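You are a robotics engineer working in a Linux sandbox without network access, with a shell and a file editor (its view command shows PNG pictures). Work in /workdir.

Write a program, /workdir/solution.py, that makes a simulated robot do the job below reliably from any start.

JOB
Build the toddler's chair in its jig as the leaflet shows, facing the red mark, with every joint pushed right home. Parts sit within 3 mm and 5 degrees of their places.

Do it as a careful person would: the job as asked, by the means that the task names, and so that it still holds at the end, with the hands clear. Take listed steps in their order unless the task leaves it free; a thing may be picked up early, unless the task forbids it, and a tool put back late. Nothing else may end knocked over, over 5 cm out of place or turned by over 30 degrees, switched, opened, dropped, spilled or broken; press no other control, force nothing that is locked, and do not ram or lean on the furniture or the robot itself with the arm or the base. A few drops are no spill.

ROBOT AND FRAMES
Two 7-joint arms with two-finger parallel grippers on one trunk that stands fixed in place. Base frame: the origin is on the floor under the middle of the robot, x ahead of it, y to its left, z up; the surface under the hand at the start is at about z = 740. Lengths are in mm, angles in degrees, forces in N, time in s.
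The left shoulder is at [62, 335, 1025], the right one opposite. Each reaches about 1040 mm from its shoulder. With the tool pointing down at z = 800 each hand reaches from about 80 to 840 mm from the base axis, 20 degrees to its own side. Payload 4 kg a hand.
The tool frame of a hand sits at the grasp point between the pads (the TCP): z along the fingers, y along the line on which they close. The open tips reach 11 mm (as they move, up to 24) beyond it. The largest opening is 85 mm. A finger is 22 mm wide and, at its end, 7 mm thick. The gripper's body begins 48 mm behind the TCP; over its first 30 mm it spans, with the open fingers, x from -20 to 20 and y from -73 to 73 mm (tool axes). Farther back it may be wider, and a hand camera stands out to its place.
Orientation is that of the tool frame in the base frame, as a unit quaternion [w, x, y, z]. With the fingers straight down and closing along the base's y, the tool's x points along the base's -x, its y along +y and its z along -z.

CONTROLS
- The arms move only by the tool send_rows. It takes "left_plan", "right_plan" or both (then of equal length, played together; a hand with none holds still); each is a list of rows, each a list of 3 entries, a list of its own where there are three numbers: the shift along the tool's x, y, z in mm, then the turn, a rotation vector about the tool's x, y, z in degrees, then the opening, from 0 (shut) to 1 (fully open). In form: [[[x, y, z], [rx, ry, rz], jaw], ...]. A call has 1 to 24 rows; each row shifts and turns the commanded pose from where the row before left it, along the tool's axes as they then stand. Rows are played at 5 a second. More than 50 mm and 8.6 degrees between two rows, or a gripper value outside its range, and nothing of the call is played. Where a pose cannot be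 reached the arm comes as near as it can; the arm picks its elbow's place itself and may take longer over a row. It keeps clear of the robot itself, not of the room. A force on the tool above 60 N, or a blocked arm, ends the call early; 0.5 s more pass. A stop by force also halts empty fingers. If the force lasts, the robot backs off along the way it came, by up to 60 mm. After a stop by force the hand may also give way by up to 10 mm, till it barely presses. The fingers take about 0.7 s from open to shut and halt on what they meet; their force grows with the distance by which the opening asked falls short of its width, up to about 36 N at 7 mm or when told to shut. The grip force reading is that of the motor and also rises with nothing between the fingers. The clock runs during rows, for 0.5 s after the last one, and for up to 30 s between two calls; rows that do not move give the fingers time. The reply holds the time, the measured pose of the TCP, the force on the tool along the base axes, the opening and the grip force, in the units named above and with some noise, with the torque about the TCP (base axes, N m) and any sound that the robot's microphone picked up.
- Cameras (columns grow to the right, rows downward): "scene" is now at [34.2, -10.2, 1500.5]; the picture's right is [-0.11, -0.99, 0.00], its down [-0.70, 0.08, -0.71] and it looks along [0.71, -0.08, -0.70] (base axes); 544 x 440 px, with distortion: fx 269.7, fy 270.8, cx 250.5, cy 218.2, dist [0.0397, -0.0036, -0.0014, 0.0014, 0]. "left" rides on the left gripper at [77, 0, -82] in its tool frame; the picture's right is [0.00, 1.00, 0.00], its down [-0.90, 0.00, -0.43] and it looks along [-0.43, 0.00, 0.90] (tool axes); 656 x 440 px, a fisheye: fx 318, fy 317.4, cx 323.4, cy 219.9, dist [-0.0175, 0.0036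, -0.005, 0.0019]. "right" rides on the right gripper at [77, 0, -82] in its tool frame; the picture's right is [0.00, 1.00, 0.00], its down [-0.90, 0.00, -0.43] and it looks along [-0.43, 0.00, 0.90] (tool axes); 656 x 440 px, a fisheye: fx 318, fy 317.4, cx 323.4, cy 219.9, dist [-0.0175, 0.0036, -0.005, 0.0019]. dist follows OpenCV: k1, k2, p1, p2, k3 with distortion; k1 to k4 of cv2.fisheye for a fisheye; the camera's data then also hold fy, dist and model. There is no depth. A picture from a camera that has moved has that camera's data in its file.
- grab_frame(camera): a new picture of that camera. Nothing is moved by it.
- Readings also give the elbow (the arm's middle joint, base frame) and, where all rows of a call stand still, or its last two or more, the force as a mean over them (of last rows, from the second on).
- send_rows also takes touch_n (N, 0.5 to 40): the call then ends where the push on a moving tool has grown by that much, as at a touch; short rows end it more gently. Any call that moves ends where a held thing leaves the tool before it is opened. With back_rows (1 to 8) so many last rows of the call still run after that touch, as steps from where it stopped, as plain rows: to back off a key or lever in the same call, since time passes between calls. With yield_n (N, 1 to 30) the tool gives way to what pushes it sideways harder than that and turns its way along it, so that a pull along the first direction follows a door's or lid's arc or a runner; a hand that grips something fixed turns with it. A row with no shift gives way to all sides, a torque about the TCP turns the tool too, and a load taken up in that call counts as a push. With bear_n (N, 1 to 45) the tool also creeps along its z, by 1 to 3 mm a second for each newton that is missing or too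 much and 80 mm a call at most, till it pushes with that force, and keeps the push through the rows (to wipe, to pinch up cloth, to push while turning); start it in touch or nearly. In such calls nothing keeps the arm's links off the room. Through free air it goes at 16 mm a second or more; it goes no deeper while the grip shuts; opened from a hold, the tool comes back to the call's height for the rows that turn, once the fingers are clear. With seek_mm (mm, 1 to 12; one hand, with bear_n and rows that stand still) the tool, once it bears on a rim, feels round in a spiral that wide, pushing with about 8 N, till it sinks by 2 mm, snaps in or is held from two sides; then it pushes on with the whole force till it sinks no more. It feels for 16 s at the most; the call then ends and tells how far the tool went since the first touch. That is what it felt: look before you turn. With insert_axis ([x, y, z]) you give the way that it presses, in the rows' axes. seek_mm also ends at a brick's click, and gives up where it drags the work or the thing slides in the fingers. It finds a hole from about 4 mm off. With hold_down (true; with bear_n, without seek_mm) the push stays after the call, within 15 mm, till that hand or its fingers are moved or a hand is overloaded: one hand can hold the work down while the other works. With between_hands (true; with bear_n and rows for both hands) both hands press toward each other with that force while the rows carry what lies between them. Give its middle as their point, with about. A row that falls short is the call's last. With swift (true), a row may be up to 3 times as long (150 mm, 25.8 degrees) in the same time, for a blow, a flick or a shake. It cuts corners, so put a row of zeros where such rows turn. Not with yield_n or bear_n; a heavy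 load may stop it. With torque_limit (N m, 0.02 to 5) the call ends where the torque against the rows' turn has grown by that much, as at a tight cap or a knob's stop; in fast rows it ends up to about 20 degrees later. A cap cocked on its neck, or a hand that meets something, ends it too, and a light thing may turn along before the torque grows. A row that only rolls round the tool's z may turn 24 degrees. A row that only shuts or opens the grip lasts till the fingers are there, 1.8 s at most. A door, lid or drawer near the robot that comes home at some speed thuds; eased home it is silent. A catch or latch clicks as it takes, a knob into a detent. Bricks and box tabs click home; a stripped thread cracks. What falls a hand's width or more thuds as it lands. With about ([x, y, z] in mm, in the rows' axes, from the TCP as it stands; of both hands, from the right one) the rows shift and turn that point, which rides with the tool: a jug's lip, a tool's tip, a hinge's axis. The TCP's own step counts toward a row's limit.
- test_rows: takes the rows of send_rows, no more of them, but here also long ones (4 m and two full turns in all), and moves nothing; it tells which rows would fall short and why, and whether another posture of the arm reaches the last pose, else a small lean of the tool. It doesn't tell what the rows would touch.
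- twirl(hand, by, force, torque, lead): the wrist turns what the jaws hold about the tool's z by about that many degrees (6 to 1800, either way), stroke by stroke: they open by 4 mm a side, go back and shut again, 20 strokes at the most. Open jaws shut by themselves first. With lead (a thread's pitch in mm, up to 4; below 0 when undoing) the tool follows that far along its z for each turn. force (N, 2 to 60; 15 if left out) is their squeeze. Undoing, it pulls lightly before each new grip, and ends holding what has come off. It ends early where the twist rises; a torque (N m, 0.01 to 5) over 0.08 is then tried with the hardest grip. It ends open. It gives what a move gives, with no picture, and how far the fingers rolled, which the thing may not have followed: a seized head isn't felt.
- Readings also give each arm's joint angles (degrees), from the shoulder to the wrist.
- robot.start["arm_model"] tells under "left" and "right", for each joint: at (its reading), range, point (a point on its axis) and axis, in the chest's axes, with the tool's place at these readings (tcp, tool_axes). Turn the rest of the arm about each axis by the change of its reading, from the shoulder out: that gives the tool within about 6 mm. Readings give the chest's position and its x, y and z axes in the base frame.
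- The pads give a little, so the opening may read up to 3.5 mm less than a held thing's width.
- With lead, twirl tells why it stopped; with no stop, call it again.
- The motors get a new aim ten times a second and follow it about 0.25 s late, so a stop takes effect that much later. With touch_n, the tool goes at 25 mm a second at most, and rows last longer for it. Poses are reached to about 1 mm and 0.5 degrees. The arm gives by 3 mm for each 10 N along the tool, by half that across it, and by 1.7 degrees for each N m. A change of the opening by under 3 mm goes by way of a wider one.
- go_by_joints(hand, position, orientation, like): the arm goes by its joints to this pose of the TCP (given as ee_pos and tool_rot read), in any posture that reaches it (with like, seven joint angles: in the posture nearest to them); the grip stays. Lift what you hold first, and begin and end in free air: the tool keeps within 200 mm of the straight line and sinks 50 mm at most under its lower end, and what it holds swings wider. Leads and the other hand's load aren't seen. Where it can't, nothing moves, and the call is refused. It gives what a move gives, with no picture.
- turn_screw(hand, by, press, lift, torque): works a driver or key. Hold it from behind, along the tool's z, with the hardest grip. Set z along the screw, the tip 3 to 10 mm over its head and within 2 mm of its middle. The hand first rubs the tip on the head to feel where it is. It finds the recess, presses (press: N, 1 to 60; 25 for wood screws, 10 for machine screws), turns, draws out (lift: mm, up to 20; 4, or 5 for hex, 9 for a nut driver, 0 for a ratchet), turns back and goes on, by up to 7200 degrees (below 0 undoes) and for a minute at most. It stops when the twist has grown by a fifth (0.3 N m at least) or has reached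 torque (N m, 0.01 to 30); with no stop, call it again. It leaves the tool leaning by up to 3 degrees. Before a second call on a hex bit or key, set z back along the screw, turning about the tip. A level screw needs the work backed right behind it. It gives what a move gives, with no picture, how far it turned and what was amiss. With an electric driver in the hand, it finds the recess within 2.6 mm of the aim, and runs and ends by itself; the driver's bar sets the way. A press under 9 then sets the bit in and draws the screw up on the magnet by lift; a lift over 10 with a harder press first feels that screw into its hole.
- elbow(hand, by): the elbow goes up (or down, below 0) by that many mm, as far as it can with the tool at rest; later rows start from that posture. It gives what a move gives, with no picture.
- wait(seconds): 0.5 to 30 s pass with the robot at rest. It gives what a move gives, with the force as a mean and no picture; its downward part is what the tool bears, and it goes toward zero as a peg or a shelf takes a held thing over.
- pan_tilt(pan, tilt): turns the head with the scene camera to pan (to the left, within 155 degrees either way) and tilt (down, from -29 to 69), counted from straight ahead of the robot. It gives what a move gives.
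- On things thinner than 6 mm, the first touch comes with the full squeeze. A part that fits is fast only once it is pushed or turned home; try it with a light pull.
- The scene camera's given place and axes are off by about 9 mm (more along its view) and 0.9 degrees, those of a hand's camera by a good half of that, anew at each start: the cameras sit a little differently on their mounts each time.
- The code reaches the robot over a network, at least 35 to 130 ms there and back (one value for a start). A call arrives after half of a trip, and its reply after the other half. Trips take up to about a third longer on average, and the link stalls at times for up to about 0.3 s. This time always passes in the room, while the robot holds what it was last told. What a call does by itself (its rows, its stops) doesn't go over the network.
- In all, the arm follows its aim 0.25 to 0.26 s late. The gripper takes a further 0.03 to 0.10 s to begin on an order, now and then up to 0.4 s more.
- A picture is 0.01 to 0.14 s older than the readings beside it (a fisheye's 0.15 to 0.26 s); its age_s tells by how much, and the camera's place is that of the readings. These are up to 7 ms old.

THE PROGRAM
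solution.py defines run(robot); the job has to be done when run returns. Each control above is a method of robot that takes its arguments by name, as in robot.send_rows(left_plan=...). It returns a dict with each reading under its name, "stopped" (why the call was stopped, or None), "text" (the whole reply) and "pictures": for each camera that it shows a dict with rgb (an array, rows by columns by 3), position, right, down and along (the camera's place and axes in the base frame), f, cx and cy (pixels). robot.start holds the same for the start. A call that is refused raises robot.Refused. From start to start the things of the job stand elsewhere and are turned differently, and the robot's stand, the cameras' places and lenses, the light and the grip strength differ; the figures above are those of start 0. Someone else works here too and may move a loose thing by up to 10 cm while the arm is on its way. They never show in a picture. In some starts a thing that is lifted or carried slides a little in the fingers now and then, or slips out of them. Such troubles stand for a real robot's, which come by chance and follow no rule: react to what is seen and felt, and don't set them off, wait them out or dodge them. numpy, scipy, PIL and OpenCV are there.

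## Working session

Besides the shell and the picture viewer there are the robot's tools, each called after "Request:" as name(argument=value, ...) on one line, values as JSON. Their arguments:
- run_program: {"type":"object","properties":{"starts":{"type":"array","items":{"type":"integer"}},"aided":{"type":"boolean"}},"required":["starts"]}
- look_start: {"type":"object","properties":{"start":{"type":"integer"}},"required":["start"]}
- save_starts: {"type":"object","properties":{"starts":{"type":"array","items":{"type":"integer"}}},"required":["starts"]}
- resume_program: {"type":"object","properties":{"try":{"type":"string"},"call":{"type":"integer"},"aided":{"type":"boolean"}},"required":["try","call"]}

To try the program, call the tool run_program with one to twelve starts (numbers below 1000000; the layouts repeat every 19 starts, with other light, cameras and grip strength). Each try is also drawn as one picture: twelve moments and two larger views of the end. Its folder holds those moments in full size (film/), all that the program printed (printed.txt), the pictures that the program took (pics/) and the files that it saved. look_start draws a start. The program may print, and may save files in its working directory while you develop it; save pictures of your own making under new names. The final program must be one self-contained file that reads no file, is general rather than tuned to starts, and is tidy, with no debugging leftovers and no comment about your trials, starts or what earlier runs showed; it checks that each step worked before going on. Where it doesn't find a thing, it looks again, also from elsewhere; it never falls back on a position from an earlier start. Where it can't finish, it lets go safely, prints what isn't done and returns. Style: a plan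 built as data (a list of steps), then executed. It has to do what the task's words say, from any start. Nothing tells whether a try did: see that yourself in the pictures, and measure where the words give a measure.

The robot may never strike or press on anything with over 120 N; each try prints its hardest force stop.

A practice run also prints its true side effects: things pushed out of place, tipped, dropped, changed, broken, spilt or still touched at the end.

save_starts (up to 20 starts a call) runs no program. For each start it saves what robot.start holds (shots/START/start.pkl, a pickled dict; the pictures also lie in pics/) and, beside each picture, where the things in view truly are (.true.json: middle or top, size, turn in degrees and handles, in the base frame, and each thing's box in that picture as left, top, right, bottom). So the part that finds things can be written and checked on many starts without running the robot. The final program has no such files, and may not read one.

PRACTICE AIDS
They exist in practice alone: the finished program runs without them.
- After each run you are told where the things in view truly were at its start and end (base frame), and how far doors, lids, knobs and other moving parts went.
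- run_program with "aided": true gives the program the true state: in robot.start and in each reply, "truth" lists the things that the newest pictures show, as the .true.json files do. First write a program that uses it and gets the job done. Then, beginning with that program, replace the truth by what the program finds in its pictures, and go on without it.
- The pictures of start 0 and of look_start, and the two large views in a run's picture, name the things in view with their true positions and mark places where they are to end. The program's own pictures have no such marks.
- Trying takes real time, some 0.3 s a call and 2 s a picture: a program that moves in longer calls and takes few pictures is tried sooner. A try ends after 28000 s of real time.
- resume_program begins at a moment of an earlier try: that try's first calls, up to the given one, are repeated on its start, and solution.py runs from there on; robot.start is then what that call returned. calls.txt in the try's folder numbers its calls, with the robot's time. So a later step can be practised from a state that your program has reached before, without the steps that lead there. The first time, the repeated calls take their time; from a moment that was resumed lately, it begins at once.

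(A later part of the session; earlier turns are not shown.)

```bash
cd /workdir; cat src/j_build.py src/k_plan.py
```

```text
# ---------------------------------------------------------------------------- building

TOUCH_N, DRAG_N, PUSH_N = 6.0, 7.0, 10.0
# Where a part is tried on its joint, in three rounds with a new look before each.
TAPS = [[(0, 0), (1.2, 0), (-1.2, 0), (0, 1.2), (0, -1.2)],
        [(0, 0), (1.3, 1.3), (-1.3, -1.3), (1.3, -1.3), (-1.3, 1.3)],
        [(0, 0), (2.6, 0), (-2.6, 0), (0, 2.6), (0, -2.6)]]


def reach_for(room, carry):
    """Brings the hand over the body and makes sure of its place."""
    hand, body, thought = carry.hand, carry.body, carry.body.pose
    note('==', carry.step.name, body.middle, cdesc(carry), state=state_of(room))
    hand.other.park()
    hand.travel(carry.pick.lookout)
    hand.grip(85)
    if body is room.rack:
        follow_rack(room, [hand.look()])
    else:
        review(hand, body)
    if room.lost or max(offset_of(body.pose, thought)) > 3:
        raise Trouble("the parts do not lie as they were last seen")
    carry.pick.tool = body.pose @ inverse(thought) @ carry.pick.tool
    hand.other.park()


def close_in(hand, way):
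    """Takes the open fingers to the approach's pose; False if they meet something on the way."""
    hand.grip(way.opening)
    hand.travel(way.entry)
    return not hand.line(way.tool, 5, touch_n=TOUCH_N) or offset_of(hand.tool, way.tool)[0] < 3


def shove(room, carry):
    """Slides the rack over the table with the finger tips."""
    hand, offset = carry.hand, (carry.put.tool - carry.pick.tool)[:3, 3]
    reach_for(room, carry)
    if close_in(hand, carry.pick):
        hand.line(shift(*offset + 3 * unit(offset)) @ carry.pick.tool, 5, touch_n=12)
        note('slid', offset, off(hand.tool, shift(*offset) @ carry.pick.tool), hand.reading('ft_force'))
    hand.line(shift(*30 * UP - 3 * unit(offset)) @ hand.aim, 10)
    hand.travel(carry.put.lookout)
    follow_rack(room, [hand.look()], offset)


def drag(room, carry):
    """Presses the finger tips on a lying part and draws it along, for as long as they stay on it."""
    hand, offset = carry.hand, (carry.put.tool - carry.pick.tool)[:3, 3]
    reach_for(room, carry)
    close_in(hand, carry.pick)
    floor, stages = carry.pick.tool[2, 3] - 11, int(norm(offset) / 30) + 1
    hand.sink(floor - 2, DRAG_N)
    for _ in range(stages):
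        if hand.tool[2, 3] > floor and norm(hand.reading("ft_force")) < 3 * DRAG_N:
            hand.line(shift(*offset / stages) @ hand.aim, 5, bear_n=DRAG_N, insert_axis=(-hand.aim[2, :3]).tolist())
            carry.body.pose = shift(*offset / stages) @ carry.body.pose
    room.lose(carry.body)
    hand.line(shift(z=30) @ hand.aim, 10)


def draw_back(carry, reason):
    """Gives up a grip that went wrong; the part has to be looked for anew."""
    hand, way = carry.hand, carry.pick
    note('BAD GRIP', reason, hand.opening, off(hand.tool, way.tool))
    hand.load = None
    hand.room.misses.append(way.tool)
    hand.room.lose(carry.body)
    hand.grip(way.opening)
    hand.line(way.entry.tool, 10)
    raise Trouble(reason)


def pick_up(carry):
    """Grips the part and lifts it."""
    hand, body, way = carry.hand, carry.body, carry.pick
    if not close_in(hand, way):
        draw_back(carry, f"the fingers met something on their way to the {body.kind}")
    with contextlib.suppress(Trouble):
        hand.grip(0)
    if not -4 < hand.opening - carry.grasp.width < 4 + norm(carry.skew) / 2:
        draw_back(carry, f"the fingers did not close on the {body.kind}")
    hand.load = body.at(inverse(carry.grasp.pose))
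    if not any(carry.skew):
        # The fingers centre and square the part between them; along the pads it stays where it was.
        miss = inverse(hand.tool) @ way.tool
        hand.load.pose = shift(*miss[:3, 3] * [1, 0, 1]) @ turn(y=turn_of(miss)[1]) @ hand.load.pose
    hand.room.remove(body)
    if hand.line(shift(z=way.exit[2, 3] - way.tool[2, 3]) @ hand.aim, 5, touch_n=25):
        hand.line(way.tool, 5, touch_n=25)
        draw_back(carry, f"the {body.kind} does not come free")


def measure_load(hand, views):
    """The held part as the views show it; it may have slid or swung about the line on which the fingers close."""
    tool, bodies, thought = hand.tool, hand.room.bodies, hand.held
    pads = tool @ shift(z=12) @ turn(y=np.degrees(np.arctan2(tool[2, 0], tool[2, 2])))
    play = 0.1 if len(views) == 1 and thought.kind == "post" else 1.0
    options = [fit(thought, views, [0.15, 0.3, 3, 0.2, play, 0.2], bodies, about=pads)]
    for across, down, swing in ((0, 24, 3 * play), (3, 16, 30), (25, 6, 6)):
        slid = settle(thought, views, [across, 0, down, 0, swing, 0], bodies, pads, 1200)
        options.append(fit(slid, views, np.clip([across, 0, down, 0, swing, 0], 0.2, 3), bodies, about=pads))
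    shares = [agreement(option, views, bodies)[0] for option in options]
    merits = shares - np.array([0, 0.04, 0.1, 0.12])
    # A single view cannot tell small shifts along its rays, so those count for little.
    plain = options[int(np.argmax(merits[:2]))]
    for i, option in enumerate(options[2:], 2):
        pixels = [[view.project(apply(body.pose, body.shape.corners)) for view in views] for body in (plain, option)]
        if np.median(norm(np.subtract(*pixels), axis=2), axis=1).max() < 4:
            merits[i] -= 0.2
    seen = options[int(np.argmax(merits))]
    if len(views) > 1 or max(shares) < 0.45:
        askew = max((refit(body, views, bodies, 1.6) for body in (thought, seen)), key=lambda body: evidence(body, views, bodies))
        shares.append(agreement(askew, views, bodies)[0])
        if shares[-1] > max(shares[:-1]) + 0.08:
            seen = askew
    seen = lengthwise(seen, views, bodies, thought.shape.high[0] - 5)
    if seen.kind in MOUTHS:
        seen = identify(seen, views, bodies, 1.3)
    note('held', hand.opening, off(seen.pose, thought.pose), np.round(shares, 2).tolist(), truth_off(seen), held=(seen.kind, thought.pose, seen.pose))
    return seen


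def board_offset(hand, step, views):
    """How far the hole in the board lies off the mortise under it, for a peg or a post."""
    boards = [body for body in hand.room.built.values() if body.kind == "board"]
    if step.kind not in ("peg", "post") or step.name == ASIDE or not boards:
        return np.zeros(3)
    mortise = step.place[:3, 3]
    board = min(boards, key=lambda body: norm(body.middle - mortise))
    if len(views) > 1:
        others = [hand.held, *hand.room.besides(board)]
        seen = fit(settle(board, views, [4, 4, 0, 0, 0, 1.5], others), views, [2, 2, 0, 0, 0, 1], others)
        seen = lengthwise(seen, views, others, 100)
        if evidence(seen, views, others) > evidence(board, views, others) + 10:
            board.pose = seen.pose
    holes = apply(board.pose, [[-HALF_PITCH, 0, 0], [HALF_PITCH, 0, 0]])
    offset = min((holes - mortise) * [1, 1, 0], key=norm)
    if norm(offset) > 8:
        hand.room.lose(board)
        raise Trouble("the board under it has shifted")
    return offset


def look_at_load(hand, closely):
    """Finds how the part sits in the fingers, with the other hand's camera too if need be; returns the views."""
    views = [hand.look()]
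    seen = measure_load(hand, views)
    moved = max(np.divide(offset_of(seen.pose, hand.held.pose), [5, 2.5])) > 1
    stood_up = seen.kind in SQUARE and slant_of(hand.tool) > 55
    if closely or moved or stood_up or agreement(seen, views, hand.room.bodies)[0] < 0.45:
        views += look_across(hand.other, seen.middle - 25 * UP)
        hand.other.park()
        seen = measure_load(hand, views)
    hand.load = seen.at(inverse(hand.tool) @ seen.pose)
    return views


def lower(hand, step, early, aside, force):
    """Lets the held part down into its joint; returns how far from home it stays, or None if it stands on the rim.

    It passes the rim with little force, so that an end that catches there does not swing it in the fingers.
    """
    home = (step.place @ inverse(hand.load.pose))[2, 3]
    past_rim = max(early, 5.0, step.depth - 5 - BOARD_HEIGHT * (step.kind in ("peg", "post", "slat")))
    if norm(aside) > 1.5:
        note('aside', aside)
        if not hand.sink(home + step.depth - 10, force) or hand.line(shift(*-aside) @ hand.aim, 2, touch_n=TOUCH_N):
            return None
    hand.sink(home + past_rim, force)
    if hand.tool[2, 3] > home + past_rim + 2:
        return None
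    touched = not hand.sink(home + (early if early > 1 else -12), PUSH_N)
    short = hand.tool[2, 3] - home
    if not -6 < short < max(early + 4, past_rim - 2):
        return None
    return short if touched else max(short, 3.0)


def set_in(hand, step, way):
    """Lowers the held part into its place; returns the approach and how far from home the part still is.

    A part that stands on the rim is lifted and tried again. One that binds in its joint is left
    there to be pushed, since drawing it out would lift its neighbours.
    """
    early = way.tool[2, 3] - way.entry.tool[2, 3] + step.depth + 6
    for failures, taps in enumerate(TAPS):
        hand.travel(way.lookout)
        views = look_at_load(hand, failures > 0)
        grasp = Grasp(inverse(hand.load.pose), hand.opening)
        home = step.place @ grasp.pose
        if max(offset_of(shift(z=early) @ home, way.tool)) > 4:
            way = put_approach(hand, step, grasp, hand.room.bodies)
            if way is None:
                raise Trouble(f"the {step.kind} has slid too far in the fingers")
            early = way.tool[2, 3] - home[2, 3]
        aside = board_offset(hand, step, views)
        for tap in taps:
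            entry = shift(*aside + (step.depth + 6) * UP) @ step.place @ shift(*tap) @ grasp.pose
            hand.travel(hand.stance(entry) or way.entry)
            try:
                short = lower(hand, step, early, aside, TOUCH_N if step.kind in SQUARE else 1.5 * 2 ** failures)
                note('in', short is not None, off(hand.tool, home), round(early, 1), tap)
                if short is not None:
                    return way, short
                hand.line(shift(z=entry[2, 3] - hand.aim[2, 3]) @ hand.aim, 5)
            except Slipped:
                note('SLIPPED at the place')
                return way, step.depth
    raise Stuck(f"the {step.kind} does not go into its place")


def let_go(hand, step, way):
    """Opens the fingers and draws them off the part, which is then taken to lie at the step's place."""
    body, hand.load = part(step.kind, step.place), None
    hand.room.lay(body)
    hand.grip(way.opening)
    if hand.room.readings.get('heard'): note('HEARD', hand.room.readings['heard'])
    leave = way.exit[:3, 3] - way.tool[:3, 3]
    leave[2] = max(way.exit[2, 3] - hand.aim[2, 3], min(leave[2], 30))
    hand.line(shift(*leave) @ hand.aim, 10)
    return body


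def push_for(hand, body, spot, rise):
    """The stance over a spot from which the shut fingers can press on a body, and their pose there; or None."""
    room, probes, options = hand.room, probes_of(hand_shape(0)), []
    for tool in presses(hand, body, spot, range(0, 60, 10), (0, -25, 25), range(0, 360, 30)):
        stance = hand.stance(shift(z=rise + 14) @ tool)
        gaps = (room.gap(apply(tool, probes) + z * UP, room.bodies, 8) for z in np.arange(6, rise + 20, 12))
        if stance and hand.stance(shift(z=-14) @ tool) and all(gap > 4 for gap in gaps):
            options.append((slant_of(tool) + abs(stance.joints - hand.joints).max() / 4, stance, tool))
    return min(options, key=lambda option: option[0])[1:] if options else None


def push_home(hand, body, seen):
    """Presses on a part's top, toward its higher end; returns how far from home it stays, or None."""
    slope = seen.pose[2, 0] * (body.kind not in SQUARE)
    for toward in (55, 18, 0) if abs(slope) > 0.03 else (0,):
        spot = body.middle + toward * np.sign(slope) * seen.pose[:3, 0] * [1, 1, 0]
        rise = max(seen.middle[2] - body.middle[2], 0.0) + toward * abs(slope)
        push = push_for(hand, body, spot, rise)
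        if push:
            stance, tool = push
            hand.grip(0)
            hand.travel(stance)
            touched = hand.line(shift(z=-14) @ tool, 4, touch_n=PUSH_N)
            short = hand.tool[2, 3] - tool[2, 3]
            note('pushed', touched, round(slant_of(tool)), off(hand.tool, tool)[:3])
            hand.line(stance.tool, 10)
            return short
    note('NO PUSH')
    return None


def inspect(hand, body, lookout, rise):
    """Where a part that was set in really is, or None; it may stand up to rise short of home."""
    others, tilt = hand.room.besides(body), 4 + min(rise, 24) / 4
    hand.travel(lookout)
    hand.grip(85)
    views, seen, shares = [], None, [0.0]
    for look in (lambda: [hand.look()], lambda: look_across(hand, body.middle),
                 lambda: look_down(hand, *body.middle[:2], -20, body.middle[2] - 100)):
        views += look()
        raised = settle(body.at(shift(z=rise / 2) @ body.pose), views, [3, 3, 4 + rise / 2, tilt, tilt, 2],
                        others, tries=700)
        options = [fit(body, views, [1, 1, 0.2, 0.1, 0.1, 0.5], others), fit(raised, views, [2] * 6, others)]
        shares = [agreement(option, views, others)[0] for option in options]
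        seen = options[int(shares[1] > shares[0] + 0.05 and max(offset_of(options[1].pose, body.pose)) > 4.5)]
        seen = identify(seen, views, others, 0.9) if body.kind in SQUARE else lengthwise(seen, views, others, 100)
        note('placed', off(seen.pose, body.pose), np.round(shares, 2).tolist(), truth_off(body), placed=(seen.kind, body.pose, seen.pose))
        if max(shares) > 0.45 and sits_at(seen, body):
            break
    return seen if max(shares) > 0.4 else None


def sits_at(seen, body):
    return norm(seen.middle - body.middle) < 2.8 and offset_of(seen.pose, body.pose)[1] < 4


def make_sure(hand, step, body, way, short):
    """Pushes home a part that was let go short of it; returns where it then is, or None if it is gone."""
    if step.kind == "peg" and step.name != ASIDE:
        # A seated peg looks much like its empty hole, so it is felt for.
        short = push_home(hand, body, body.at(shift(z=short) @ body.pose))
        if short is not None and short < 2.5:
            return body if short > -2.2 else None
    seen = inspect(hand, body, way.lookout, max(short or 0.0, 0.0))
    for _ in range(3 * (step.name != ASIDE)):
        if seen is None or sits_at(seen, body) and (short or 0.0) < 2:
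            break
        before, short = seen, push_home(hand, body, seen)
        off_place = seen.middle - body.middle
        # Touch tells a height better than the cameras do.
        if short is not None and abs(short) < 2 and abs(off_place[2]) < 8:
            seen = seen.at(shift(z=-off_place[2]) @ seen.pose)
        if not sits_at(seen, body) or (short or 0.0) > 3:
            seen = inspect(hand, body, way.lookout, max(seen.middle[2] - body.middle[2], short or 0.0))
            if seen and max(offset_of(seen.pose, before.pose)) < 1.5:
                break
    if seen and step.name != ASIDE and sits_at(seen, body) and (short or 0.0) > 4:
        return body.at(shift(z=short) @ body.pose)
    return seen


def over_jig(room, body):
    return (abs(apply(inverse(room.jig.pose) @ body.pose, body.shape.skin)[:, :2]).max(1) < 125).any()


def carry_out(room, step):
    """Fetches a part for the step, sets it in, pushes it home and checks it."""
    parts = [body for body in room.loose if body.kind == step.kind]
    if not parts:
        room.lost.append(part(step.kind, step.place))
        raise Trouble(f"no {step.kind} is at hand")
    in_the_way = [body for body in parts if over_jig(room, body)]
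    carry = Planner(room).carry(step, in_the_way or parts)
    if not carry:
        room.lose((in_the_way or parts)[0])
        raise Stuck(f"no hand can bring a {step.kind} to its place")
    if carry.step.name in (SHOVE, DRAG):
        (shove if carry.step.name == SHOVE else drag)(room, carry)
        return
    hand = carry.hand
    reach_for(room, carry)
    pick_up(carry)
    way, short = set_in(hand, carry.step, carry.put)
    body = let_go(hand, carry.step, way)
    seen = make_sure(hand, carry.step, body, way, short)
    if seen is None:
        room.lose(body)
        raise Trouble(f"the {step.kind} is not where it was put")
    if not sits_at(seen, body):
        body.pose = seen.pose
        raise Trouble(f"the {step.kind} does not sit right")
    if carry.step.name == step.name:
        room.loose.remove(body)
        room.built[step.name], room.bumps = body, 0
        if step.kind == "board":
            body.pose = shift(z=body.middle[2] - seen.middle[2]) @ seen.pose


def ease_down(hand):
    """Lowers the held part onto whatever is under it and lets go."""
    start = hand.aim
    hand.line(shift(z=TABLE_Z - hand.held.middle[2]) @ start, 5, touch_n=TOUCH_N)
    body, hand.load = hand.held, None
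    hand.room.lose(body)
    hand.grip(min(85.0, hand.opening + 20))
    hand.line(start)


def empty_hands(room):
    """Sets aside whatever a hand still holds."""
    for hand in room.hands:
        if hand.load:
            grasp = Grasp(inverse(hand.load.pose), hand.opening)
            for stop in free_places(room, hand.held):
                way = put_approach(hand, stop, grasp, room.bodies)
                if way:
                    let_go(hand, stop, set_in(hand, stop, way)[0])
                    break
            else:
                ease_down(hand)


def put_rack_back(room):
    offset = room.rack_home[:3, 3] - room.rack.pose[:3, 3] if room.rack else np.zeros(3)
    if norm(offset) > 25:
        planner = Planner(room)
        carry = first(planner.shove_rack(share * offset) for share in (1, 0.85, 0.7))
        if not carry:
            raise Stuck("no hand can put the rack back")
        shove(room, carry)
        if offset_of(room.rack.pose, room.rack_home)[0] > 25:
            raise Trouble("the rack is not back in its place")


def take_stock(room):
    """Counts as built the parts that were looked for and found to sit in their places."""
    for step, body in itertools.product(parts_of_plan(room), list(room.loose)):
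        if step.name not in room.built and body.kind == step.kind and body in room.loose:
            if any(sits_at(body, body.at(step.place @ symmetry)) for symmetry in symmetries(step.kind)):
                room.loose.remove(body)
                room.built[step.name] = body


def check_chair(room):
    """Looks the chair over; a part that is no longer in its place counts as lost."""
    views = look_round(room, SEAT)
    note('final', [(b.kind[:2], *np.round(agreement(b, views, room.besides(b)), 2).tolist()) for b in room.built.values()])
    for body in list(room.built.values()):
        if not still_there(body, views, room.besides(body), 0.2):
            room.lose(body)
    if room.lost:
        raise Stuck(f"a {room.lost[0].kind} is no longer in its place")


# ---------------------------------------------------------------------------- the plan

Chore = collections.namedtuple("Chore", "name action")

BACK, FRONT, LEFT, RIGHT = HALF_PITCH, -HALF_PITCH, HALF_PITCH, -HALF_PITCH
POST_FOOT = SEAT - TENON
SLAT_FEET = {name: GROOVE_FOOT + i * SLAT_HEIGHT for i, name in enumerate(("lowest", "middle", "highest"))}
MOST_ATTEMPTS = 40


def at(x, y, z, heading):
    return shift(x, y, z) @ turn(z=heading)


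PLAN = [
    Chore("finding the kit", lambda room: start(room)),
    Step("back left leg", "leg", at(BACK, LEFT, 0, 180), SOCKET),
    Step("back right leg", "leg", at(BACK, RIGHT, 0, 90), SOCKET),
    Step("front left leg", "leg", at(FRONT, LEFT, 0, 270), SOCKET),
    Step("front right leg", "leg", at(FRONT, RIGHT, 0, 0), SOCKET),
    Step("back rail", "plain rail", at(BACK, 0, RAIL_FOOT, 90), RAIL_HEIGHT),
    Step("front rail", "plain rail", at(FRONT, 0, RAIL_FOOT, 90), RAIL_HEIGHT),
    Step("left rail", "pinned rail", at(0, LEFT, RAIL_FOOT, 0), RAIL_HEIGHT),
    Step("right rail", "pinned rail", at(0, RIGHT, RAIL_FOOT, 0), RAIL_HEIGHT),
    Step("rear middle board", "board", at(PIN_AT, 0, LEG_HEIGHT, 90), BOARD_HEIGHT, 11),
    Step("front middle board", "board", at(-PIN_AT, 0, LEG_HEIGHT, 90), BOARD_HEIGHT, 11),
    Step("back board", "board", at(BACK, 0, LEG_HEIGHT, 90), BOARD_HEIGHT, 15),
    Step("front board", "board", at(FRONT, 0, LEG_HEIGHT, 90), BOARD_HEIGHT, 15),
    Step("left peg", "peg", at(FRONT, LEFT, RAIL_FOOT, 0), SEAT - RAIL_FOOT, 30),
    Step("right peg", "peg", at(FRONT, RIGHT, RAIL_FOOT, 0), SEAT - RAIL_FOOT, 30),
    Step("left post", "post", at(BACK, LEFT, POST_FOOT, 270), TENON),
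    Step("right post", "post", at(BACK, RIGHT, POST_FOOT, 90), TENON),
    *(Step(f"{name} slat", "slat", at(BACK, 0, POST_FOOT + foot, 90), POST_HEIGHT - foot,
           POST_SHOULDER - foot - 20) for name, foot in SLAT_FEET.items()),
    Step("top rail", "top rail", at(BACK, 0, POST_FOOT + POST_SHOULDER, 90),
         POST_HEIGHT - POST_SHOULDER, 11),
    Chore("putting the rack back", put_rack_back),
    Chore("looking the chair over", check_chair),
]


def parts_of_plan(room):
    return [step.in_jig(room.jig) for step in PLAN if isinstance(step, Step)]


def still_to_do(room):
    return [step for step in PLAN if step.name not in room.built and step.name not in room.done]


def work_on(room, step):
    """Clears up after what went wrong before, or else does the step."""
    empty_hands(room)
    if room.lost:
        search(room)
        take_stock(room)
    elif isinstance(step, Chore):
        step.action(room)
        room.done.add(step.name)
    else:
        carry_out(room, step.in_jig(room.jig))


def withdraw(room):
    """Lets go of everything and takes both hands clear."""
    with contextlib.suppress(Trouble):
        empty_hands(room)
    for hand in room.hands:
        with contextlib.suppress(Trouble):
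            if hand.load:
                ease_down(hand)
            hand.park()


def run(robot):
    """Works on the first step that is not done, till all are or one has failed too often."""
    room, attempts = Room(robot), collections.Counter()
    while (steps := still_to_do(room)) and attempts[steps[0]] < MOST_ATTEMPTS:
        attempts[steps[0]] += 1
        try:
            work_on(room, steps[0])
        except Trouble as trouble:
            note(f"TROUBLE {steps[0].name}: {trouble}", room.readings.get('heard') or '')
            attempts[steps[0]] += 7 * isinstance(trouble, Stuck)
            if isinstance(trouble, Slipped):
                room.lose(dropped(trouble.body, room.bodies, 600))
    withdraw(room)
    print(f"Not done: {', '.join(step.name for step in steps)}." if steps else "The chair is built.")
```

```bash
cd /workdir; cat src/i_look.py src/f_hand.py
```

```text
# ---------------------------------------------------------------------------- looking round

# Views over the table: how far beyond the jig, how far to the hand's side of it, and the slant.
SURVEY = {"left": [(-90, 330, 0), (210, 330, -10), (290, 100, -20)],
          "right": [(-140, 0, 5), (-130, 330, 0), (100, 460, 0), (290, 380, -15), (290, 100, -15), (0, 170, 0)]}
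# Close views of the jig: how far before its middle, distance, heading and slant.
CLOSE_VIEWS = [(40, 250, 270, 35), (0, 260, 180, 0), (40, 230, 90, 25)]


def look_from(hand, tools):
    """A list with the view from the first of these tool poses that the hand can safely get to."""
    if not hand.other.load:
        hand.other.park()
    if hand.opening < 75:
        hand.park()
    for stance in filter(None, map(hand.stance, tools)):
        if hand.gap_at(stance.joints) > 15:
            with contextlib.suppress(Refused):
                hand.travel(stance)
                return [hand.look()]
    return []


def look_down(hand, x, y, slant=0.0, z=TABLE_Z + 20):
    """A list with a view of a spot from above, as near to that slant as reach and room allow."""
    tries = itertools.product((0, 50, 100), (380, 450, 320, 520), (0, -15, -30))
    return look_from(hand, (looking_at([x, y - np.sign(y) * inward, z], distance, 180, slant + more)
                            for inward, distance, more in tries))


def slanted_looks(target, headings, slants=(45, 30)):
    """Tool poses whose camera looks at a spot toward one of the headings, either way up."""
    for slant, distance, heading, over in itertools.product(slants, (300, 370, 440), headings, (180, 0)):
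        yield looking_at(target, distance, heading + over, -slant if over else slant)


def look_across(hand, target):
    """A list with a view of a spot from the side."""
    bearing = heading_of(target - shoulder_of(hand.side))
    return look_from(hand, slanted_looks(target, [bearing - hand.side * by for by in (30, 60, 0)]))


def look_at_face(hand, body, yaw):
    """A list with a view of one side of a leg or a post, at the height of its slots or its groove."""
    pose = body.pose @ turn(z=yaw)
    spot = apply(pose, [np.mean(MOUTHS[body.kind][0][:2], 0)])
    tools = slanted_looks(spot[0], heading_of(-pose[:3, 0]) + np.array([0, -30, 30, -55, 55]), (45, 32, 22))
    return look_from(hand, (tool for tool in tools
                            if not any(other.hides((tool @ CAMERA)[:3, 3], spot)[0] for other in hand.room.bodies)))


def look_over_table(room, centre):
    return [view for hand in room.hands[::-1] for beyond, aside, slant in SURVEY[hand.name]
            for view in look_down(hand, centre[0] + beyond, centre[1] + hand.side * aside, slant)]


def look_round(room, height):
    """Views of the chair from both sides, aimed at that height over the jig."""
    return [view for hand in room.hands for view in look_across(hand, room.jig.middle + height * UP)]


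def survey(room):
    """Finds the jig, calibrates the hand cameras on it, and finds the kit."""
    unseen = Shape([box((300, 1200), 800, (TABLE_Z, TABLE_Z + 220))], 500)
    room.bodies = [Body("unseen", unseen, np.eye(4))]
    views = [hand.view_of(room.robot.start["pictures"][hand.name]) for hand in room.hands]
    jig = find_jig(views) or find_jig(look_over_table(room, (550, 0)))
    if jig is None:
        raise Trouble("the jig is nowhere to be seen")
    for offset in ((0, 0), (60, 50)):
        views += look_over_table(room, jig.middle[:2] + offset)
        jig = calibrate(jig, views)
        kit = find_kit(views, jig)
        if len(kit) > sum(count for _, count, _ in KIT):
            break
    room.bodies = [jig, find_wall(views, jig), *kit]
    for hand in room.hands:
        for before, distance, heading, slant in CLOSE_VIEWS:
            views += look_from(hand, (looking_at(jig.middle - [before, 0, 0], distance + more, hand.side * heading, slant)
                                      for more in (0, 40, 80)))
    jig.pose = calibrate(jig, views).pose
    for body in kit:
        body.pose = fit(body, views, [2, 2, 0, 0, 0, 2], room.besides(body)).pose
    room.jig, room.views = jig, views
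    room.loose = [body for body in kit if body.kind in HOLDS]
    room.holders = [body.at(body.pose) for body in kit if body.kind in ("post", "peg")]
    room.rack = next((body for body in kit if body.kind == "rack"), None)
    room.rack_home = room.rack and room.rack.pose
    note('survey', len(views), len(kit), jig.pose[:3, 3], [h.mount.error for h in room.hands], round(agreement(jig, views)[0], 2))


def still_there(body, views, others, least=0.35):
    """False if the views show that a body is not at or very near its known place."""
    share, amount = agreement(body, views, others)
    if share > least or amount < 60:
        return True
    return agreement(fit(body, views, [1.5, 1.5, 0.3, 3, 3, 1], others, (3, 2, 2)), views, others)[0] > least + 0.15


def which_way_round(hand, body, others):
    """The body or a lookalike of it; where the views at hand leave that open, its sides are looked at."""
    views = [view for view in hand.room.views if agreement(body, [view], others)[0] > 0.45]
    for looker, yaw in itertools.product((hand, hand.other), (0, 90, 180, 270)):
        if abs((body.pose @ turn(z=yaw))[2, 0]) < 0.8 and in_doubt(body, views, others):
            more = look_at_face(looker, body, yaw)
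            note('DOUBT', body.kind, yaw, len(more))
            views += more
            hand.room.views += more
    return identify(body, views, others, 0.4)


def review(hand, body):
    """Measures a part anew before it is gripped; if it or a neighbour has gone, that counts as lost."""
    room, view, others = hand.room, hand.look(), hand.room.besides(body)
    level = abs(body.pose[2, :3]).max() > 0.9999
    seen = fit(body, [view], [3, 3, 0, 0, 0, 3] if level else [1, 1, 0.2, 0.2, 0.2, 1], others)
    note('seen', off(seen.pose, body.pose), np.round(agreement(seen, [view], others), 2).tolist())
    if norm(seen.middle - body.middle) < 8:
        body.pose = seen.pose
    for other in room.loose:
        if norm(other.middle - body.middle) < 230 and not still_there(other, [view], room.besides(other)):
            note('NOT THERE', other.kind, other.middle, agreement(other, [view], room.besides(other)))
            room.lose(other)
    if not room.lost and len(lookalikes(body)) > 1:
        room.views.append(view)
        seen = which_way_round(hand, body, others)
        if seen.kind == body.kind:
            body.pose = seen.pose


def follow_rack(room, views, offset=(0, 0, 0)):
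    """Moves the rack and its slats to where the views show them, which is anywhere on the way to offset."""
    group = room.group_of(room.rack)
    others, whole = room.besides(*group), joined(group)
    guesses = [whole.at(shift(*guess)) for guess in np.linspace(offset, 0, int(norm(offset) / 20 + 1.9))]
    options = [whole] + [settle(guess, views, [12, 15, 0, 0, 0, 12], others, tries=800) for guess in guesses]
    options = [fit(option, views, [2, 2, 0, 0, 0, 2], others) for option in options]
    seen = max(options, key=lambda option: evidence(option, views, others))
    note('rack', off(seen.pose @ room.rack.pose, shift(*offset) @ room.rack.pose), np.round(agreement(seen, views, others), 2).tolist())
    if evidence(seen, views, others) > 25:
        for body in group:
            body.pose = seen.pose @ body.pose


def recover(room, views):
    """Finds the lost parts in the views, and those that something has moved; of the built ones, only the last few can have moved."""
    doubted = [body for body in room.loose if not still_there(body, views, room.besides(body))]
    doubted += [body for body in list(room.built.values())[-4:] if not still_there(body, views, room.besides(body), 0.25)]
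    known = room.besides(*doubted)
    for body in room.lost + doubted:
        if body in doubted: note('NOT THERE', body.kind, body.middle, np.round(agreement(body, views, known), 2).tolist())
        stays = body in doubted and still_there(body, views, known)
        seen = None if stays else find_stray(body, views, known)
        if seen:
            note('FOUND', seen.kind, seen.middle, seen.middle - body.middle, 'lean', round(lean_of(seen.pose)), np.round(agreement(seen, views, known), 2).tolist(), truth_off(seen))
            room.remove(body)
            room.lay(seen)
            known.append(seen)
        elif stays or body in room.built.values():
            known.append(body)
        else:
            room.lose(body)
    room.views = views


def search(room):
    """Looks for the lost parts round where they last were, and then over the whole table."""
    x, y, _ = room.lost[0].middle + [60 * room.vain_searches, 0, 0]
    note('== search', room.lost[0].kind, room.lost[0].middle, state=state_of(room))
    hand = room.hands[int(y > room.jig.middle[1])]
    views = [view for beyond, aside, slant in ((-40, 0, -25), (0, 130, 0), (40, 0, 15), (0, -130, 0))
             for view in look_down(hand, x + beyond, y + aside, slant)]
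    if room.rack:
        follow_rack(room, views)
    recover(room, views)
    if room.lost:
        views = views + look_over_table(room, room.jig.middle + 50 * room.vain_searches) + look_round(room, 0)
        recover(room, views)
    room.vain_searches = (room.vain_searches + 1) * bool(room.lost)
    if room.lost:
        raise Stuck(f"a {room.lost[0].kind} is nowhere to be seen")


# ---------------------------------------------------------------------------- moving

CREEP = 0.44  # mm in each row for each newton that a bearing tool lacks


class Trouble(Exception):
    """A step went wrong in a way that a new look and a new plan may mend."""


class Stuck(Trouble):
    """A step went wrong in a way that is likely to come again."""


class Refused(Trouble):
    """The robot did not take a call."""


class Slipped(Trouble):
    """The held part has left the fingers; body is where it last was."""

    def __init__(self, body):
        super().__init__(f"the {body.kind} slipped out of the fingers")
        self.body = body


@dataclass(eq=False)
class Stance:
    """A tool pose with the joint angles that reach it."""
    tool: np.ndarray
    joints: np.ndarray


class Room:
    """What is known to be where, and the robot's latest readings."""

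    def __init__(self, robot):
        self.robot, self.readings = robot, robot.start
        self.jig, self.rack, self.rack_home, self.views = None, None, None, []
        self.bodies, self.loose, self.lost, self.holders = [], [], [], []
        self.built, self.done, self.stops, self.misses = {}, set(), [], []
        self.vain_searches = self.bumps = 0
        self.hands = [Hand(self, name) for name in ("right", "left")]

    def call(self, control, **arguments):
        try:
            reply = getattr(self.robot, control)(**arguments)
        except self.robot.Refused as refusal:
            raise Refused(f"{control} was refused: {refusal}") from None
        if "time_s" in reply:
            self.readings = reply
        return reply

    def besides(self, *bodies):
        return [body for body in self.bodies if body not in bodies]

    def group_of(self, holder):
        """The rack or the stand, and the parts that stand in it, the farthest first."""
        held = [body for body in self.loose
                if body is not holder and lean_of(body.pose) < 5 and holder.distance(body.pose[:3, 3]) < 3]
        return [holder, *sorted(held, key=lambda body: -body.middle[0])]

    def remove(self, body):
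        self.bodies, self.loose, self.lost = ([other for other in bodies if other is not body]
                                              for bodies in (self.bodies, self.loose, self.lost))
        self.built = {name: other for name, other in self.built.items() if other is not body}

    def lay(self, body):
        self.bodies.append(body)
        self.loose.append(body)

    def lose(self, body):
        self.remove(body)
        self.lost.append(body)

    def gap(self, points, bodies, most=40.0):
        return gap_to(points, bodies, min(most, points[:, 2].min() - TABLE_Z))


class Hand:
    """One arm with its gripper and camera. load is the held part, placed in the tool frame."""

    def __init__(self, room, name):
        self.room, self.name, self.side = room, name, SIDE[name]
        self.mount = Mount()
        self.rest = np.array([-20.0 * (self.side > 0), -10, 0, 105, 0, 85, 0])
        self.aim, self.jaw, self.load = self.tool, self.opening / 85, None

    def reading(self, what):
        return np.array(self.room.readings[f"{self.name}_{what}"], float)

    @property
    def tool(self):
        pose = shift(*self.reading("ee_pos"))
        pose[:3, :3] = Rotation.from_quat(np.roll(self.reading("tool_rot"), -1)).as_matrix()
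        return pose

    @property
    def joints(self):
        return self.reading("joint angles")

    @property
    def opening(self):
        return float(np.clip(self.reading("opening"), 0, 85))

    @property
    def held(self):
        return self.load.at(self.tool @ self.load.pose)

    @property
    def other(self):
        return next(hand for hand in self.room.hands if hand is not self)

    def stance(self, tool):
        """A stance for the tool pose with the elbow as high as may be; None if out of reach."""
        if norm(tool[:3, 3] - WRIST_TO_TCP * tool[:3, 2] - shoulder_of(self.side)) < UPPER_ARM + FOREARM:
            for swivel in (0, -20, 20, -40):
                joints = joints_for(self.side, tool, swivel)
                if joints is not None:
                    return Stance(tool, joints)
        return None

    def arm_gap(self, joints, bodies, other_joints):
        """How far the arm's links stay from the bodies, the table, the trunk and the other arm."""
        (tool, links), (other_tool, others) = arm_at(self.side, joints), arm_at(-self.side, other_joints)
        palms = [apply(pose, [[0, 0, -110], [0, 0, -50]]) for pose in (tool, other_tool)]
        girth = np.r_[np.full(len(links), 55), 110, 80]
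        apart = norm(np.vstack([links, palms[0]])[:, None] - np.vstack([others, palms[1]]), axis=2)
        return min(self.room.gap(links, bodies, 120) - 60, norm(links[:, :2], axis=1).min() - TRUNK_RADIUS,
                   (apart - girth - girth[:, None]).min())

    def probes(self):
        points = probes_of(hand_shape(round(self.opening)))
        return np.vstack([points, apply(self.load.pose, probes_of(self.load.shape))]) if self.load else points

    def gap_at(self, joints):
        """How far the arm, the hand and its load stay from everything else at these joint angles."""
        room, points = self.room, apply(arm_at(self.side, joints)[0], self.probes())
        return min(room.gap(points, room.bodies), max(gap_to(points, room.lost), 3),
                   self.arm_gap(joints, room.bodies, self.other.joints))

    def _move(self, control, **arguments):
        """Makes a call that moves this hand and tells whether it ended at a touch."""
        stopped = self.room.call(control, **arguments)["stopped"]
        if stopped:
            self.aim = self.tool
        if self.load and (self.opening < 3 or "left the tool" in (stopped or "")):
            fallen, self.load = self.held, None
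            raise Slipped(fallen)
        if stopped and "touch_n" not in arguments:
            if "left the tool" in stopped:
                raise Trouble(stopped)
            self.room.bumps += 1
            raise Stuck(stopped)
        return bool(stopped)

    def rows(self, rows, **options):
        return self._move("send_rows", **{f"{self.name}_plan": rows}, **options)

    def line(self, goal, step=25.0, **options):
        """Moves the tool straight to goal; tells whether a touch ended the move."""
        start = self.aim
        way, twist = goal[:3, 3] - start[:3, 3], turn_of(inverse(start) @ goal)
        count = int(min(24, max(norm(way) / step, norm(twist) / 4) + 1))
        rows = [[(way @ (start @ turn(*twist * i / count))[:3, :3] / count).tolist(),
                 (twist / count).tolist(), self.jaw] for i in range(count)]
        touched = self.rows(rows, **options)
        share = (self.tool[:3, 3] - start[:3, 3]) @ way / (way @ way + 1e-6) if touched else 1.0
        self.aim = shift(*way * share) @ start @ turn(*twist * np.clip(share, 0, 1))
        return touched

    def stay(self, count, **options):
        self.rows([[[0, 0, 0], [0, 0, 0], self.jaw]] * count, **options)

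    def grip(self, opening):
        """Sets the fingers to an opening in mm; zero grips as hard as they can."""
        if abs(self.jaw - opening / 85) > 0.01:
            self.jaw = opening / 85
            self.stay(2)

    def bear(self, force, count):
        """Creeps straight down for that many rows, pushing with that force at the most; returns the way made."""
        start = self.tool
        self.stay(count, bear_n=float(force), insert_axis=(-start[2, :3]).tolist())
        self.aim = shift(z=self.tool[2, 3] - self.aim[2, 3]) @ self.aim
        return start[2, 3] - self.tool[2, 3]

    def sink(self, z, force):
        """Lets the tool creep down to height z, which is steadier than a move by rows; False if it is held up."""
        idle = 0
        while idle < 5 and (way := self.tool[2, 3] - z) > 0.8:
            count = int(min(np.ceil(min(way, 60) / (CREEP * force)), 24))
            gone = self.bear(np.clip(way / (CREEP * count), 1, force), count)
            idle = idle + count if gone < 0.4 else 0
        if idle:
            self.bear(1, 5)
        return not idle

    def swing(self, stance):
        """Goes to a stance along a straight line in the joint angles."""
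        quaternion = np.roll(Rotation.from_matrix(stance.tool[:3, :3]).as_quat(), 1)
        self._move("go_by_joints", hand=self.name, position=stance.tool[:3, 3].tolist(),
                   orientation=quaternion.tolist(), like=stance.joints.tolist())
        self.aim = stance.tool

    def travel(self, goal):
        """Goes to a stance; after a refusal or a bump, by another way than the shortest."""
        for refusals in range(4):
            routes = list(itertools.islice(Router(self).routes(goal), 3 * (refusals + self.room.bumps) + 1))
            if not routes:
                break
            with contextlib.suppress(Refused):
                for stance in routes[-1]:
                    self.swing(stance)
                return
        raise Refused(f"the {self.name} arm has no clear way")

    def park(self):
        """Takes the arm up and back, out of the other's way, and opens the fingers if they are empty."""
        joints = np.r_[self.rest[:6], np.clip(self.joints[6], -150, 150)]
        if abs(joints - self.joints).max() > 12:
            self.travel(Stance(arm_at(self.side, joints)[0], joints))
        if not self.load:
            self.grip(85)

    def view_of(self, picture):
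        view = View(picture, self.mount, self.tool, self.opening)
        if self.other.load:
            view.blockers.append(Body("hand", hand_shape(round(self.other.opening)), self.other.tool))
        return view

    def look(self):
        """A picture taken after the arm has come to rest."""
        self.room.call("wait", seconds=0.5)
        return self.view_of(self.room.call("grab_frame", camera=self.name)["pictures"][self.name])


class Router:
    """Finds ways for an arm, as lists of joint angles, that keep clear of everything known."""

    def __init__(self, hand):
        self.hand, self.probes, self.gap = hand, hand.probes(), functools.cache(hand.gap_at)

    def tool(self, joints):
        return arm_at(self.hand.side, joints)[0]

    def clear(self, start, end, slope):
        """Whether the gap grows by slope per mm of way from both ends, till it is ample."""
        ends = [apply(self.tool(joints), self.probes) for joints in (start, end)]
        length = max(norm(ends[1] - ends[0], axis=1).max(), 2 * abs(np.subtract(end, start)).max())
        shares = np.linspace(0, 1, int(length / 12) + 3)[1:-1]
        first, last = (min(0.7 * self.gap(joints), self.gap(joints)) - 1 for joints in (start, end))
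        needs = np.minimum(first + slope * length * shares, last + slope * length * (1 - shares))
        needs = np.maximum(needs, np.minimum(length * (0.5 - abs(shares - 0.5)) - 50, 2))
        return all(self.gap(tuple(start + share * np.subtract(end, start))) > min(need, 25)
                   for share, need in zip(shares, needs))

    def raised(self, joints, height):
        """The joint angles with the tool that much higher: straight up if it can, else from the shoulder."""
        stance = self.hand.stance(shift(z=height) @ self.tool(joints))
        if stance and abs(stance.joints - joints).max() < 60:
            return stance.joints
        return np.clip(joints + height / 10 * np.array([0, -1, 0, 0.5, 0, 0.5, 0]), -JOINT_LIMITS, JOINT_LIMITS)

    def arcs(self, first, last):
        """The straight way, and ever higher ones."""
        marks = first, (first + last) / 2, last
        floors = [self.tool(joints)[2, 3] for joints in marks]
        options = [[]] + [[self.raised(joints, by)] for by in (40, 90) for joints in (first, last)]
        for level in max(floors[::2]) + np.array([5, 50, 110, 180, 260]):
            a, b, c = (self.raised(joints, max(0, level - floor)) for joints, floor in zip(marks, floors))
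            options += [[a], [c], [b], [a, c], [a, b, c]]
        for slope, stops in itertools.product((0.15, 0.03), options):
            path = [tuple(joints) for joints in (first, *stops, last)]
            if all(self.gap(joints) > 8 for joints in path[1:-1]):
                if all(self.clear(start, end, slope) for start, end in zip(path, path[1:])):
                    yield stops

    def detours(self, first, last):
        """Ways found by random steps from both ends."""
        chance, ends = np.random.default_rng(2), (first, last)
        trees = [[[tuple(end)]] for end in ends]
        for i in range(600):
            own, other = trees[i % 2], trees[1 - i % 2]
            path = own[chance.integers(len(own))][:3]
            step = chance.normal([0, -4, 0, 0, 0, 0, 0], [8, 6, 3, 8, 8, 10, 12]) * chance.uniform(0.2, 1.6)
            joints = tuple(path[-1] + step + chance.uniform(0, 0.6) ** 2 * (ends[1 - i % 2] - path[-1]))
            bent = (np.abs(joints) < JOINT_LIMITS).all() and min(joints[3], joints[5]) > 14
            over_table = not self.hand.load or self.tool(joints)[0, 3] > min(self.tool(end)[0, 3] for end in ends) - 20
            if bent and over_table and self.gap(joints) > 8 and self.clear(path[-1], joints, 0.03):
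                own.append(path + [joints])
                for rest in other[:1] + other[:0:-1][:4]:
                    if self.clear(joints, rest[-1], 0.03):
                        stops = (path + [joints] + rest[::-1])[1:-1]
                        yield np.array(stops[::-1] if i % 2 else stops)

    def stages(self, start, end):
        """The robot bends a swing to keep a load from tilting; short stages hold it to the way that was checked."""
        ups = [self.tool(start + share * (end - start))[2, :3] for share in np.linspace(0, 1, 5)]
        tilt = np.degrees(norm(ups - unit(np.linspace(ups[0], ups[-1], 5)), axis=1).max())
        return np.linspace(start, end, int(np.sqrt(tilt / 3.5)) + 2 if self.hand.load else 2)[1:]

    def routes(self, goal):
        """Lists of stances that lead to goal, the best first."""
        ends = self.hand.joints, goal.joints
        for stops in itertools.chain(self.arcs(*ends), self.detours(*ends)):
            path = [ends[0], *stops, ends[1]]
            stops = [joints for start, end in zip(path, path[1:]) for joints in self.stages(start, end)]
            yield [Stance(self.tool(joints), joints) for joints in stops[:-1]] + [goal]
```

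```bash
cd /workdir; cat dev/show.sh; sh dev/show.sh 031_start46 130 560 200 | cut -c1-220 | head -120
```

```text
awk -v a=$2 -v b=$3 '{n=substr($1,2,length($1)-2)+0} n>=a&&n<=b' /workdir/runs/$1/notes.txt | grep -v "\] rack\|\] seen" | sed 's/np.float64//g; s/  */ /g; s/\(\.[0-9][0-9]\)[0-9]*/\1/g' | cut -c1-${4:-135}; echo
[134] held 37.9 [-0.5 0.2 0.3 0.1 0.3 -0. ] [0.73, 0.73, 0.73, 0.73] true [-0.2 -0. -0.6] tilt 0
[141] in True [ 0.1 0.5 0.9 -0.3 0. -0. ] 0.0 (0, 0)
[147] placed [ 1.3 0.1 0.1 -0. 0.1 0. ] [0.62, 0.73] true [ 0.4 -0.2 0.5] tilt 0
[147] == back rail [ 728.9 -516. 757. ] r s0/0 r0,0 g0 e0
[160] let fall plain rail [ 681.9 -226.4 977.1]
[160] TROUBLE back rail: the plain rail slipped out of the fingers 
[160] == search plain rail [ 681.9 -226.4 799.6]
[174] FOUND plain rail [ 624.6 -218.4 772.3] [-57.2 8. -27.3] lean 66 [0.8, 622.62] true [ 0.4 -0.6 -0.3] tilt 64
[174] == back rail [ 532.8 -266.4 757. ] r s0/0 r0,0 g0 e0
[186] held 18.1 [-0.3 -0.1 -0.2 -0.5 -0. -0. ] [0.73, 0.71, 0.73, 0.72] true [-0.1 -0.7 0.4] tilt 0
[192] in True [ 0.1 0.5 0.1 -0.2 -0. -0.1] 0.0 (0, 0)
[198] placed [-0.1 0.2 0.1 0. 0. -0.1] [0.79, 0.81] true [ 0.4 -0.2 0.5] tilt 0
[198] == aside [ 624.6 -218.4 772.3] r s32/8 r0,0 g0 e0
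[202] NOT THERE plain rail [ 624.3 -218.2 772.3] ((0.17), (290.38))
[202] TROUBLE front rail: the parts do not lie as they were last seen 
[202] == search plain rail [ 624.3 -218.2 772.3]
[214] FOUND plain rail [ 618. -223.4 753.4] [ -6.3 -5.2 -18.8] lean 90 [0.71, 613.56] true [-0. -0.6 -1.4] tilt 84
[214] == aside [ 618. -223.4 753.4] r s0/0 r0,0 g2 e0
[225] held 34.4 [-0.4 0.4 -1.6 0.2 0. -0.1] [0.68, 0.67, 0.68, 0.68] true [ 0.8 -0.7 0.2] tilt 84
[232] in True [ 0.2 0.1 -0. 0.1 0. 0.3] 0.0 (0, 0)
[238] placed [-0.3 0.7 0.1 -0. 0. 0.4] [0.88, 0.87] true [ 0.4 -0.2 0. ] tilt 90
[238] == aside [ 409.6 -274.8 749. ] r s0/0 r0,0 g0 e0
[249] held 34.1 [-0.3 0.1 -0.2 -0. 0.2 -0. ] [0.77, 0.77, 0.76, 0.76] true [-0.1 0.3 0.4] tilt 90
[256] in True [ 0. 0.4 -0.3 -0. -0. -0.3] 0.0 (0, 0)
[262] placed [-0.1 0.3 0.1 -0. -0. 0. ] [0.84, 0.85] true [ 0.4 -0.2 0. ] tilt 90
[262] == aside [ 499.6 -284.8 749. ] r s0/0 r0,0 g0 e0
[273] held 34.1 [-0. 0.1 -0.3 -0. -0. -0. ] [0.78, 0.79, 0.79, 0.79] true [ 0.2 -0.5 0.9] tilt 90
[280] in True [ 0.1 0.5 -0.5 -0. -0. 0.1] 0.0 (0, 0)
[286] placed [ 0. 0.5 0. -0. -0. 0.1] [0.86, 0.86] true [ 0.4 -0.2 0. ] tilt 90
[286] == aside [ 489.6 -204.8 749. ] r s0/0 r0,0 g0 e0
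[298] held 33.8 [ 0.2 0.1 -0.4 -0. 0. -0. ] [0.81, 0.71, 0.82, 0.82] true [ 0.7 -0.2 0.5] tilt 90
[305] in True [ 0.2 0.4 -0.4 -0. 0. 0.1] 0.0 (0, 0)
[311] placed [-0.1 0.4 0. 0. -0. 0. ] [0.86, 0.85] true [ 0.4 -0.2 0. ] tilt 90
[311] == aside [ 499.6 -284.8 749. ] r s0/0 r0,0 g0 e0
[322] held 34.2 [-0.2 -0. -0.5 -0. 0.2 0. ] [0.76, 0.76, 0.77, 0.77] true [ 0. -0.1 1.1] tilt 90
[328] in True [ 0.1 0.3 -0.5 -0. 0.2 0.1] 0.0 (0, 0)
[334] placed [ 0. 0.3 0. -0. -0. 0.1] [0.84, 0.85] true [ 0.4 -0.2 0. ] tilt 90
[334] == aside [ 489.6 -204.8 749. ] r s0/0 r0,0 g0 e0
[346] held 34.2 [-0.3 -0.2 -0.4 -0.2 0. -0. ] [0.78, 0.77, 0.78, 0.78] true [1. 0.4 0.5] tilt 90
[352] in True [-0.1 0.4 -0.5 -0.1 0. 0.1] 0.0 (0, 0)
[358] placed [-0.2 0.1 0.1 -0. 0. 0.2] [0.86, 0.86] true [ 0.4 -0.2 0. ] tilt 90
[358] == aside [ 409.6 -274.8 749. ] r s0/0 r0,0 g0 e0
[369] held 33.7 [-0.3 -0.2 -0.4 -0.3 0.3 -0.2] [0.76, 0.77, 0.76, 0.79] true [ 0.3 -0.3 0.7] tilt 90
[376] in True [-0.2 -0.1 -0.1 -0. 0.1 -0. ] 0.0 (0, 0)
[382] placed [-0.6 -0.1 0.1 -0. 0. 0.1] [0.85, 0.85] true [-0.6 -0.2 0. ] tilt 90
[382] == aside [ 499.6 -274.8 749. ] r s0/0 r0,0 g0 e0
[393] held 34.0 [ 0.2 0. -1.1 0.2 0.2 -0. ] [0.83, 0.82, 0.83, 0.83] true [-0.3 -0.2 1.2] tilt 90
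[399] in True [ 0.1 0.1 -1. 0.1 0. -0.1] 0.0 (0, 0)
[405] placed [ 0.2 0.1 0.1 -0. -0. -0.1] [0.87, 0.88] true [ 0.4 -0.2 0. ] tilt 90
[405] == aside [ 499.6 -264.8 749. ] l s8/8 r0,0 g0 e0
[419] held 33.9 [-0.2 -0.1 -0.9 0.2 0.2 -0. ] [0.78, 0.78, 0.77, 0.77] true [-0. 0.1 1.2] tilt 90
[425] in True [-0.5 0.3 -1.1 0. 0.4 -0. ] 0.0 (0, 0)
[431] placed [-0.1 0.7 -0. -0. -0. 0.1] [0.82, 0.82] true [0.4 0.8 0. ] tilt 90
[431] == aside [709.6 485.2 749. ] l s0/0 r0,0 g0 e0
[442] held 33.9 [ 0.4 -0.3 -0.9 -0.4 -0.4 -0.1] [0.69, 0.73, 0.75, 0.75] true [ 0.5 -0.1 1. ] tilt 90
[448] in True [-0.4 0.1 -0.5 -0.1 -0.1 0.2] 0.0 (0, 0)
[454] placed [-0.5 -0.1 -0.1 -0. -0. 0.2] [0.83, 0.84] true [-0.6 -0.2 0. ] tilt 90
[454] == aside [709.6 485.2 749. ] l s8/8 r0,0 g0 e0
[467] held 34.0 [ 0.1 -0.4 -0.6 0.2 0.2 0.1] [0.74, 0.77, 0.79, 0.79] true [ 0.5 0.2 -0. ] tilt 90
[473] in True [-0.2 0.5 -0.4 -0. 0.1 -0.1] 0.0 (0, 0)
[479] placed [ 0.1 0.2 0.1 -0. -0. -0.1] [0.85, 0.86] true [ 0.4 -0.2 0. ] tilt 90
[479] == aside [ 499.6 -264.8 749. ] r s0/0 r0,0 g0 e0
[492] held 34.0 [-0.4 -0.1 -0.1 -0.3 0.3 -0.1] [0.76, 0.7, 0.74, 0.74] true [-0.1 0.1 0.4] tilt 90
[495] let fall plain rail [ 499.5 -276.3 785.5]
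[495] TROUBLE front rail: the plain rail slipped out of the fingers 
[495] == search plain rail [ 499.5 -276.3 749.4]
[510] FOUND plain rail [ 499.6 -276.3 749. ] [ 0.2 0. -0.4] lean 90 [0.67, 642.73] true [ 0.4 -0.7 -0. ] tilt 90
[510] == drag [ 499.6 -276.3 749. ] l s10/10 r0,0[-49.2 8.7 0. ]
[524] == search plain rail [ 450.3 -267.7 749. ]
[539] TROUBLE front rail: stopped (right hand): the arm was blocked (forearm on something outside); the commanded pose is now the measured one 
[539] == search plain rail [ 450.3 -267.7 749. ]
[555] FOUND plain rail [ 451.4 -268.1 749. ] [ 1.2 -0.4 -0. ] lean 90 [0.72, 470.79] true [ 0.6 0.1 -0. ] tilt 90
[555] == drag [ 451.4 -268.1 749. ] r s10/10 r0,0[50. 0. 0.]
```

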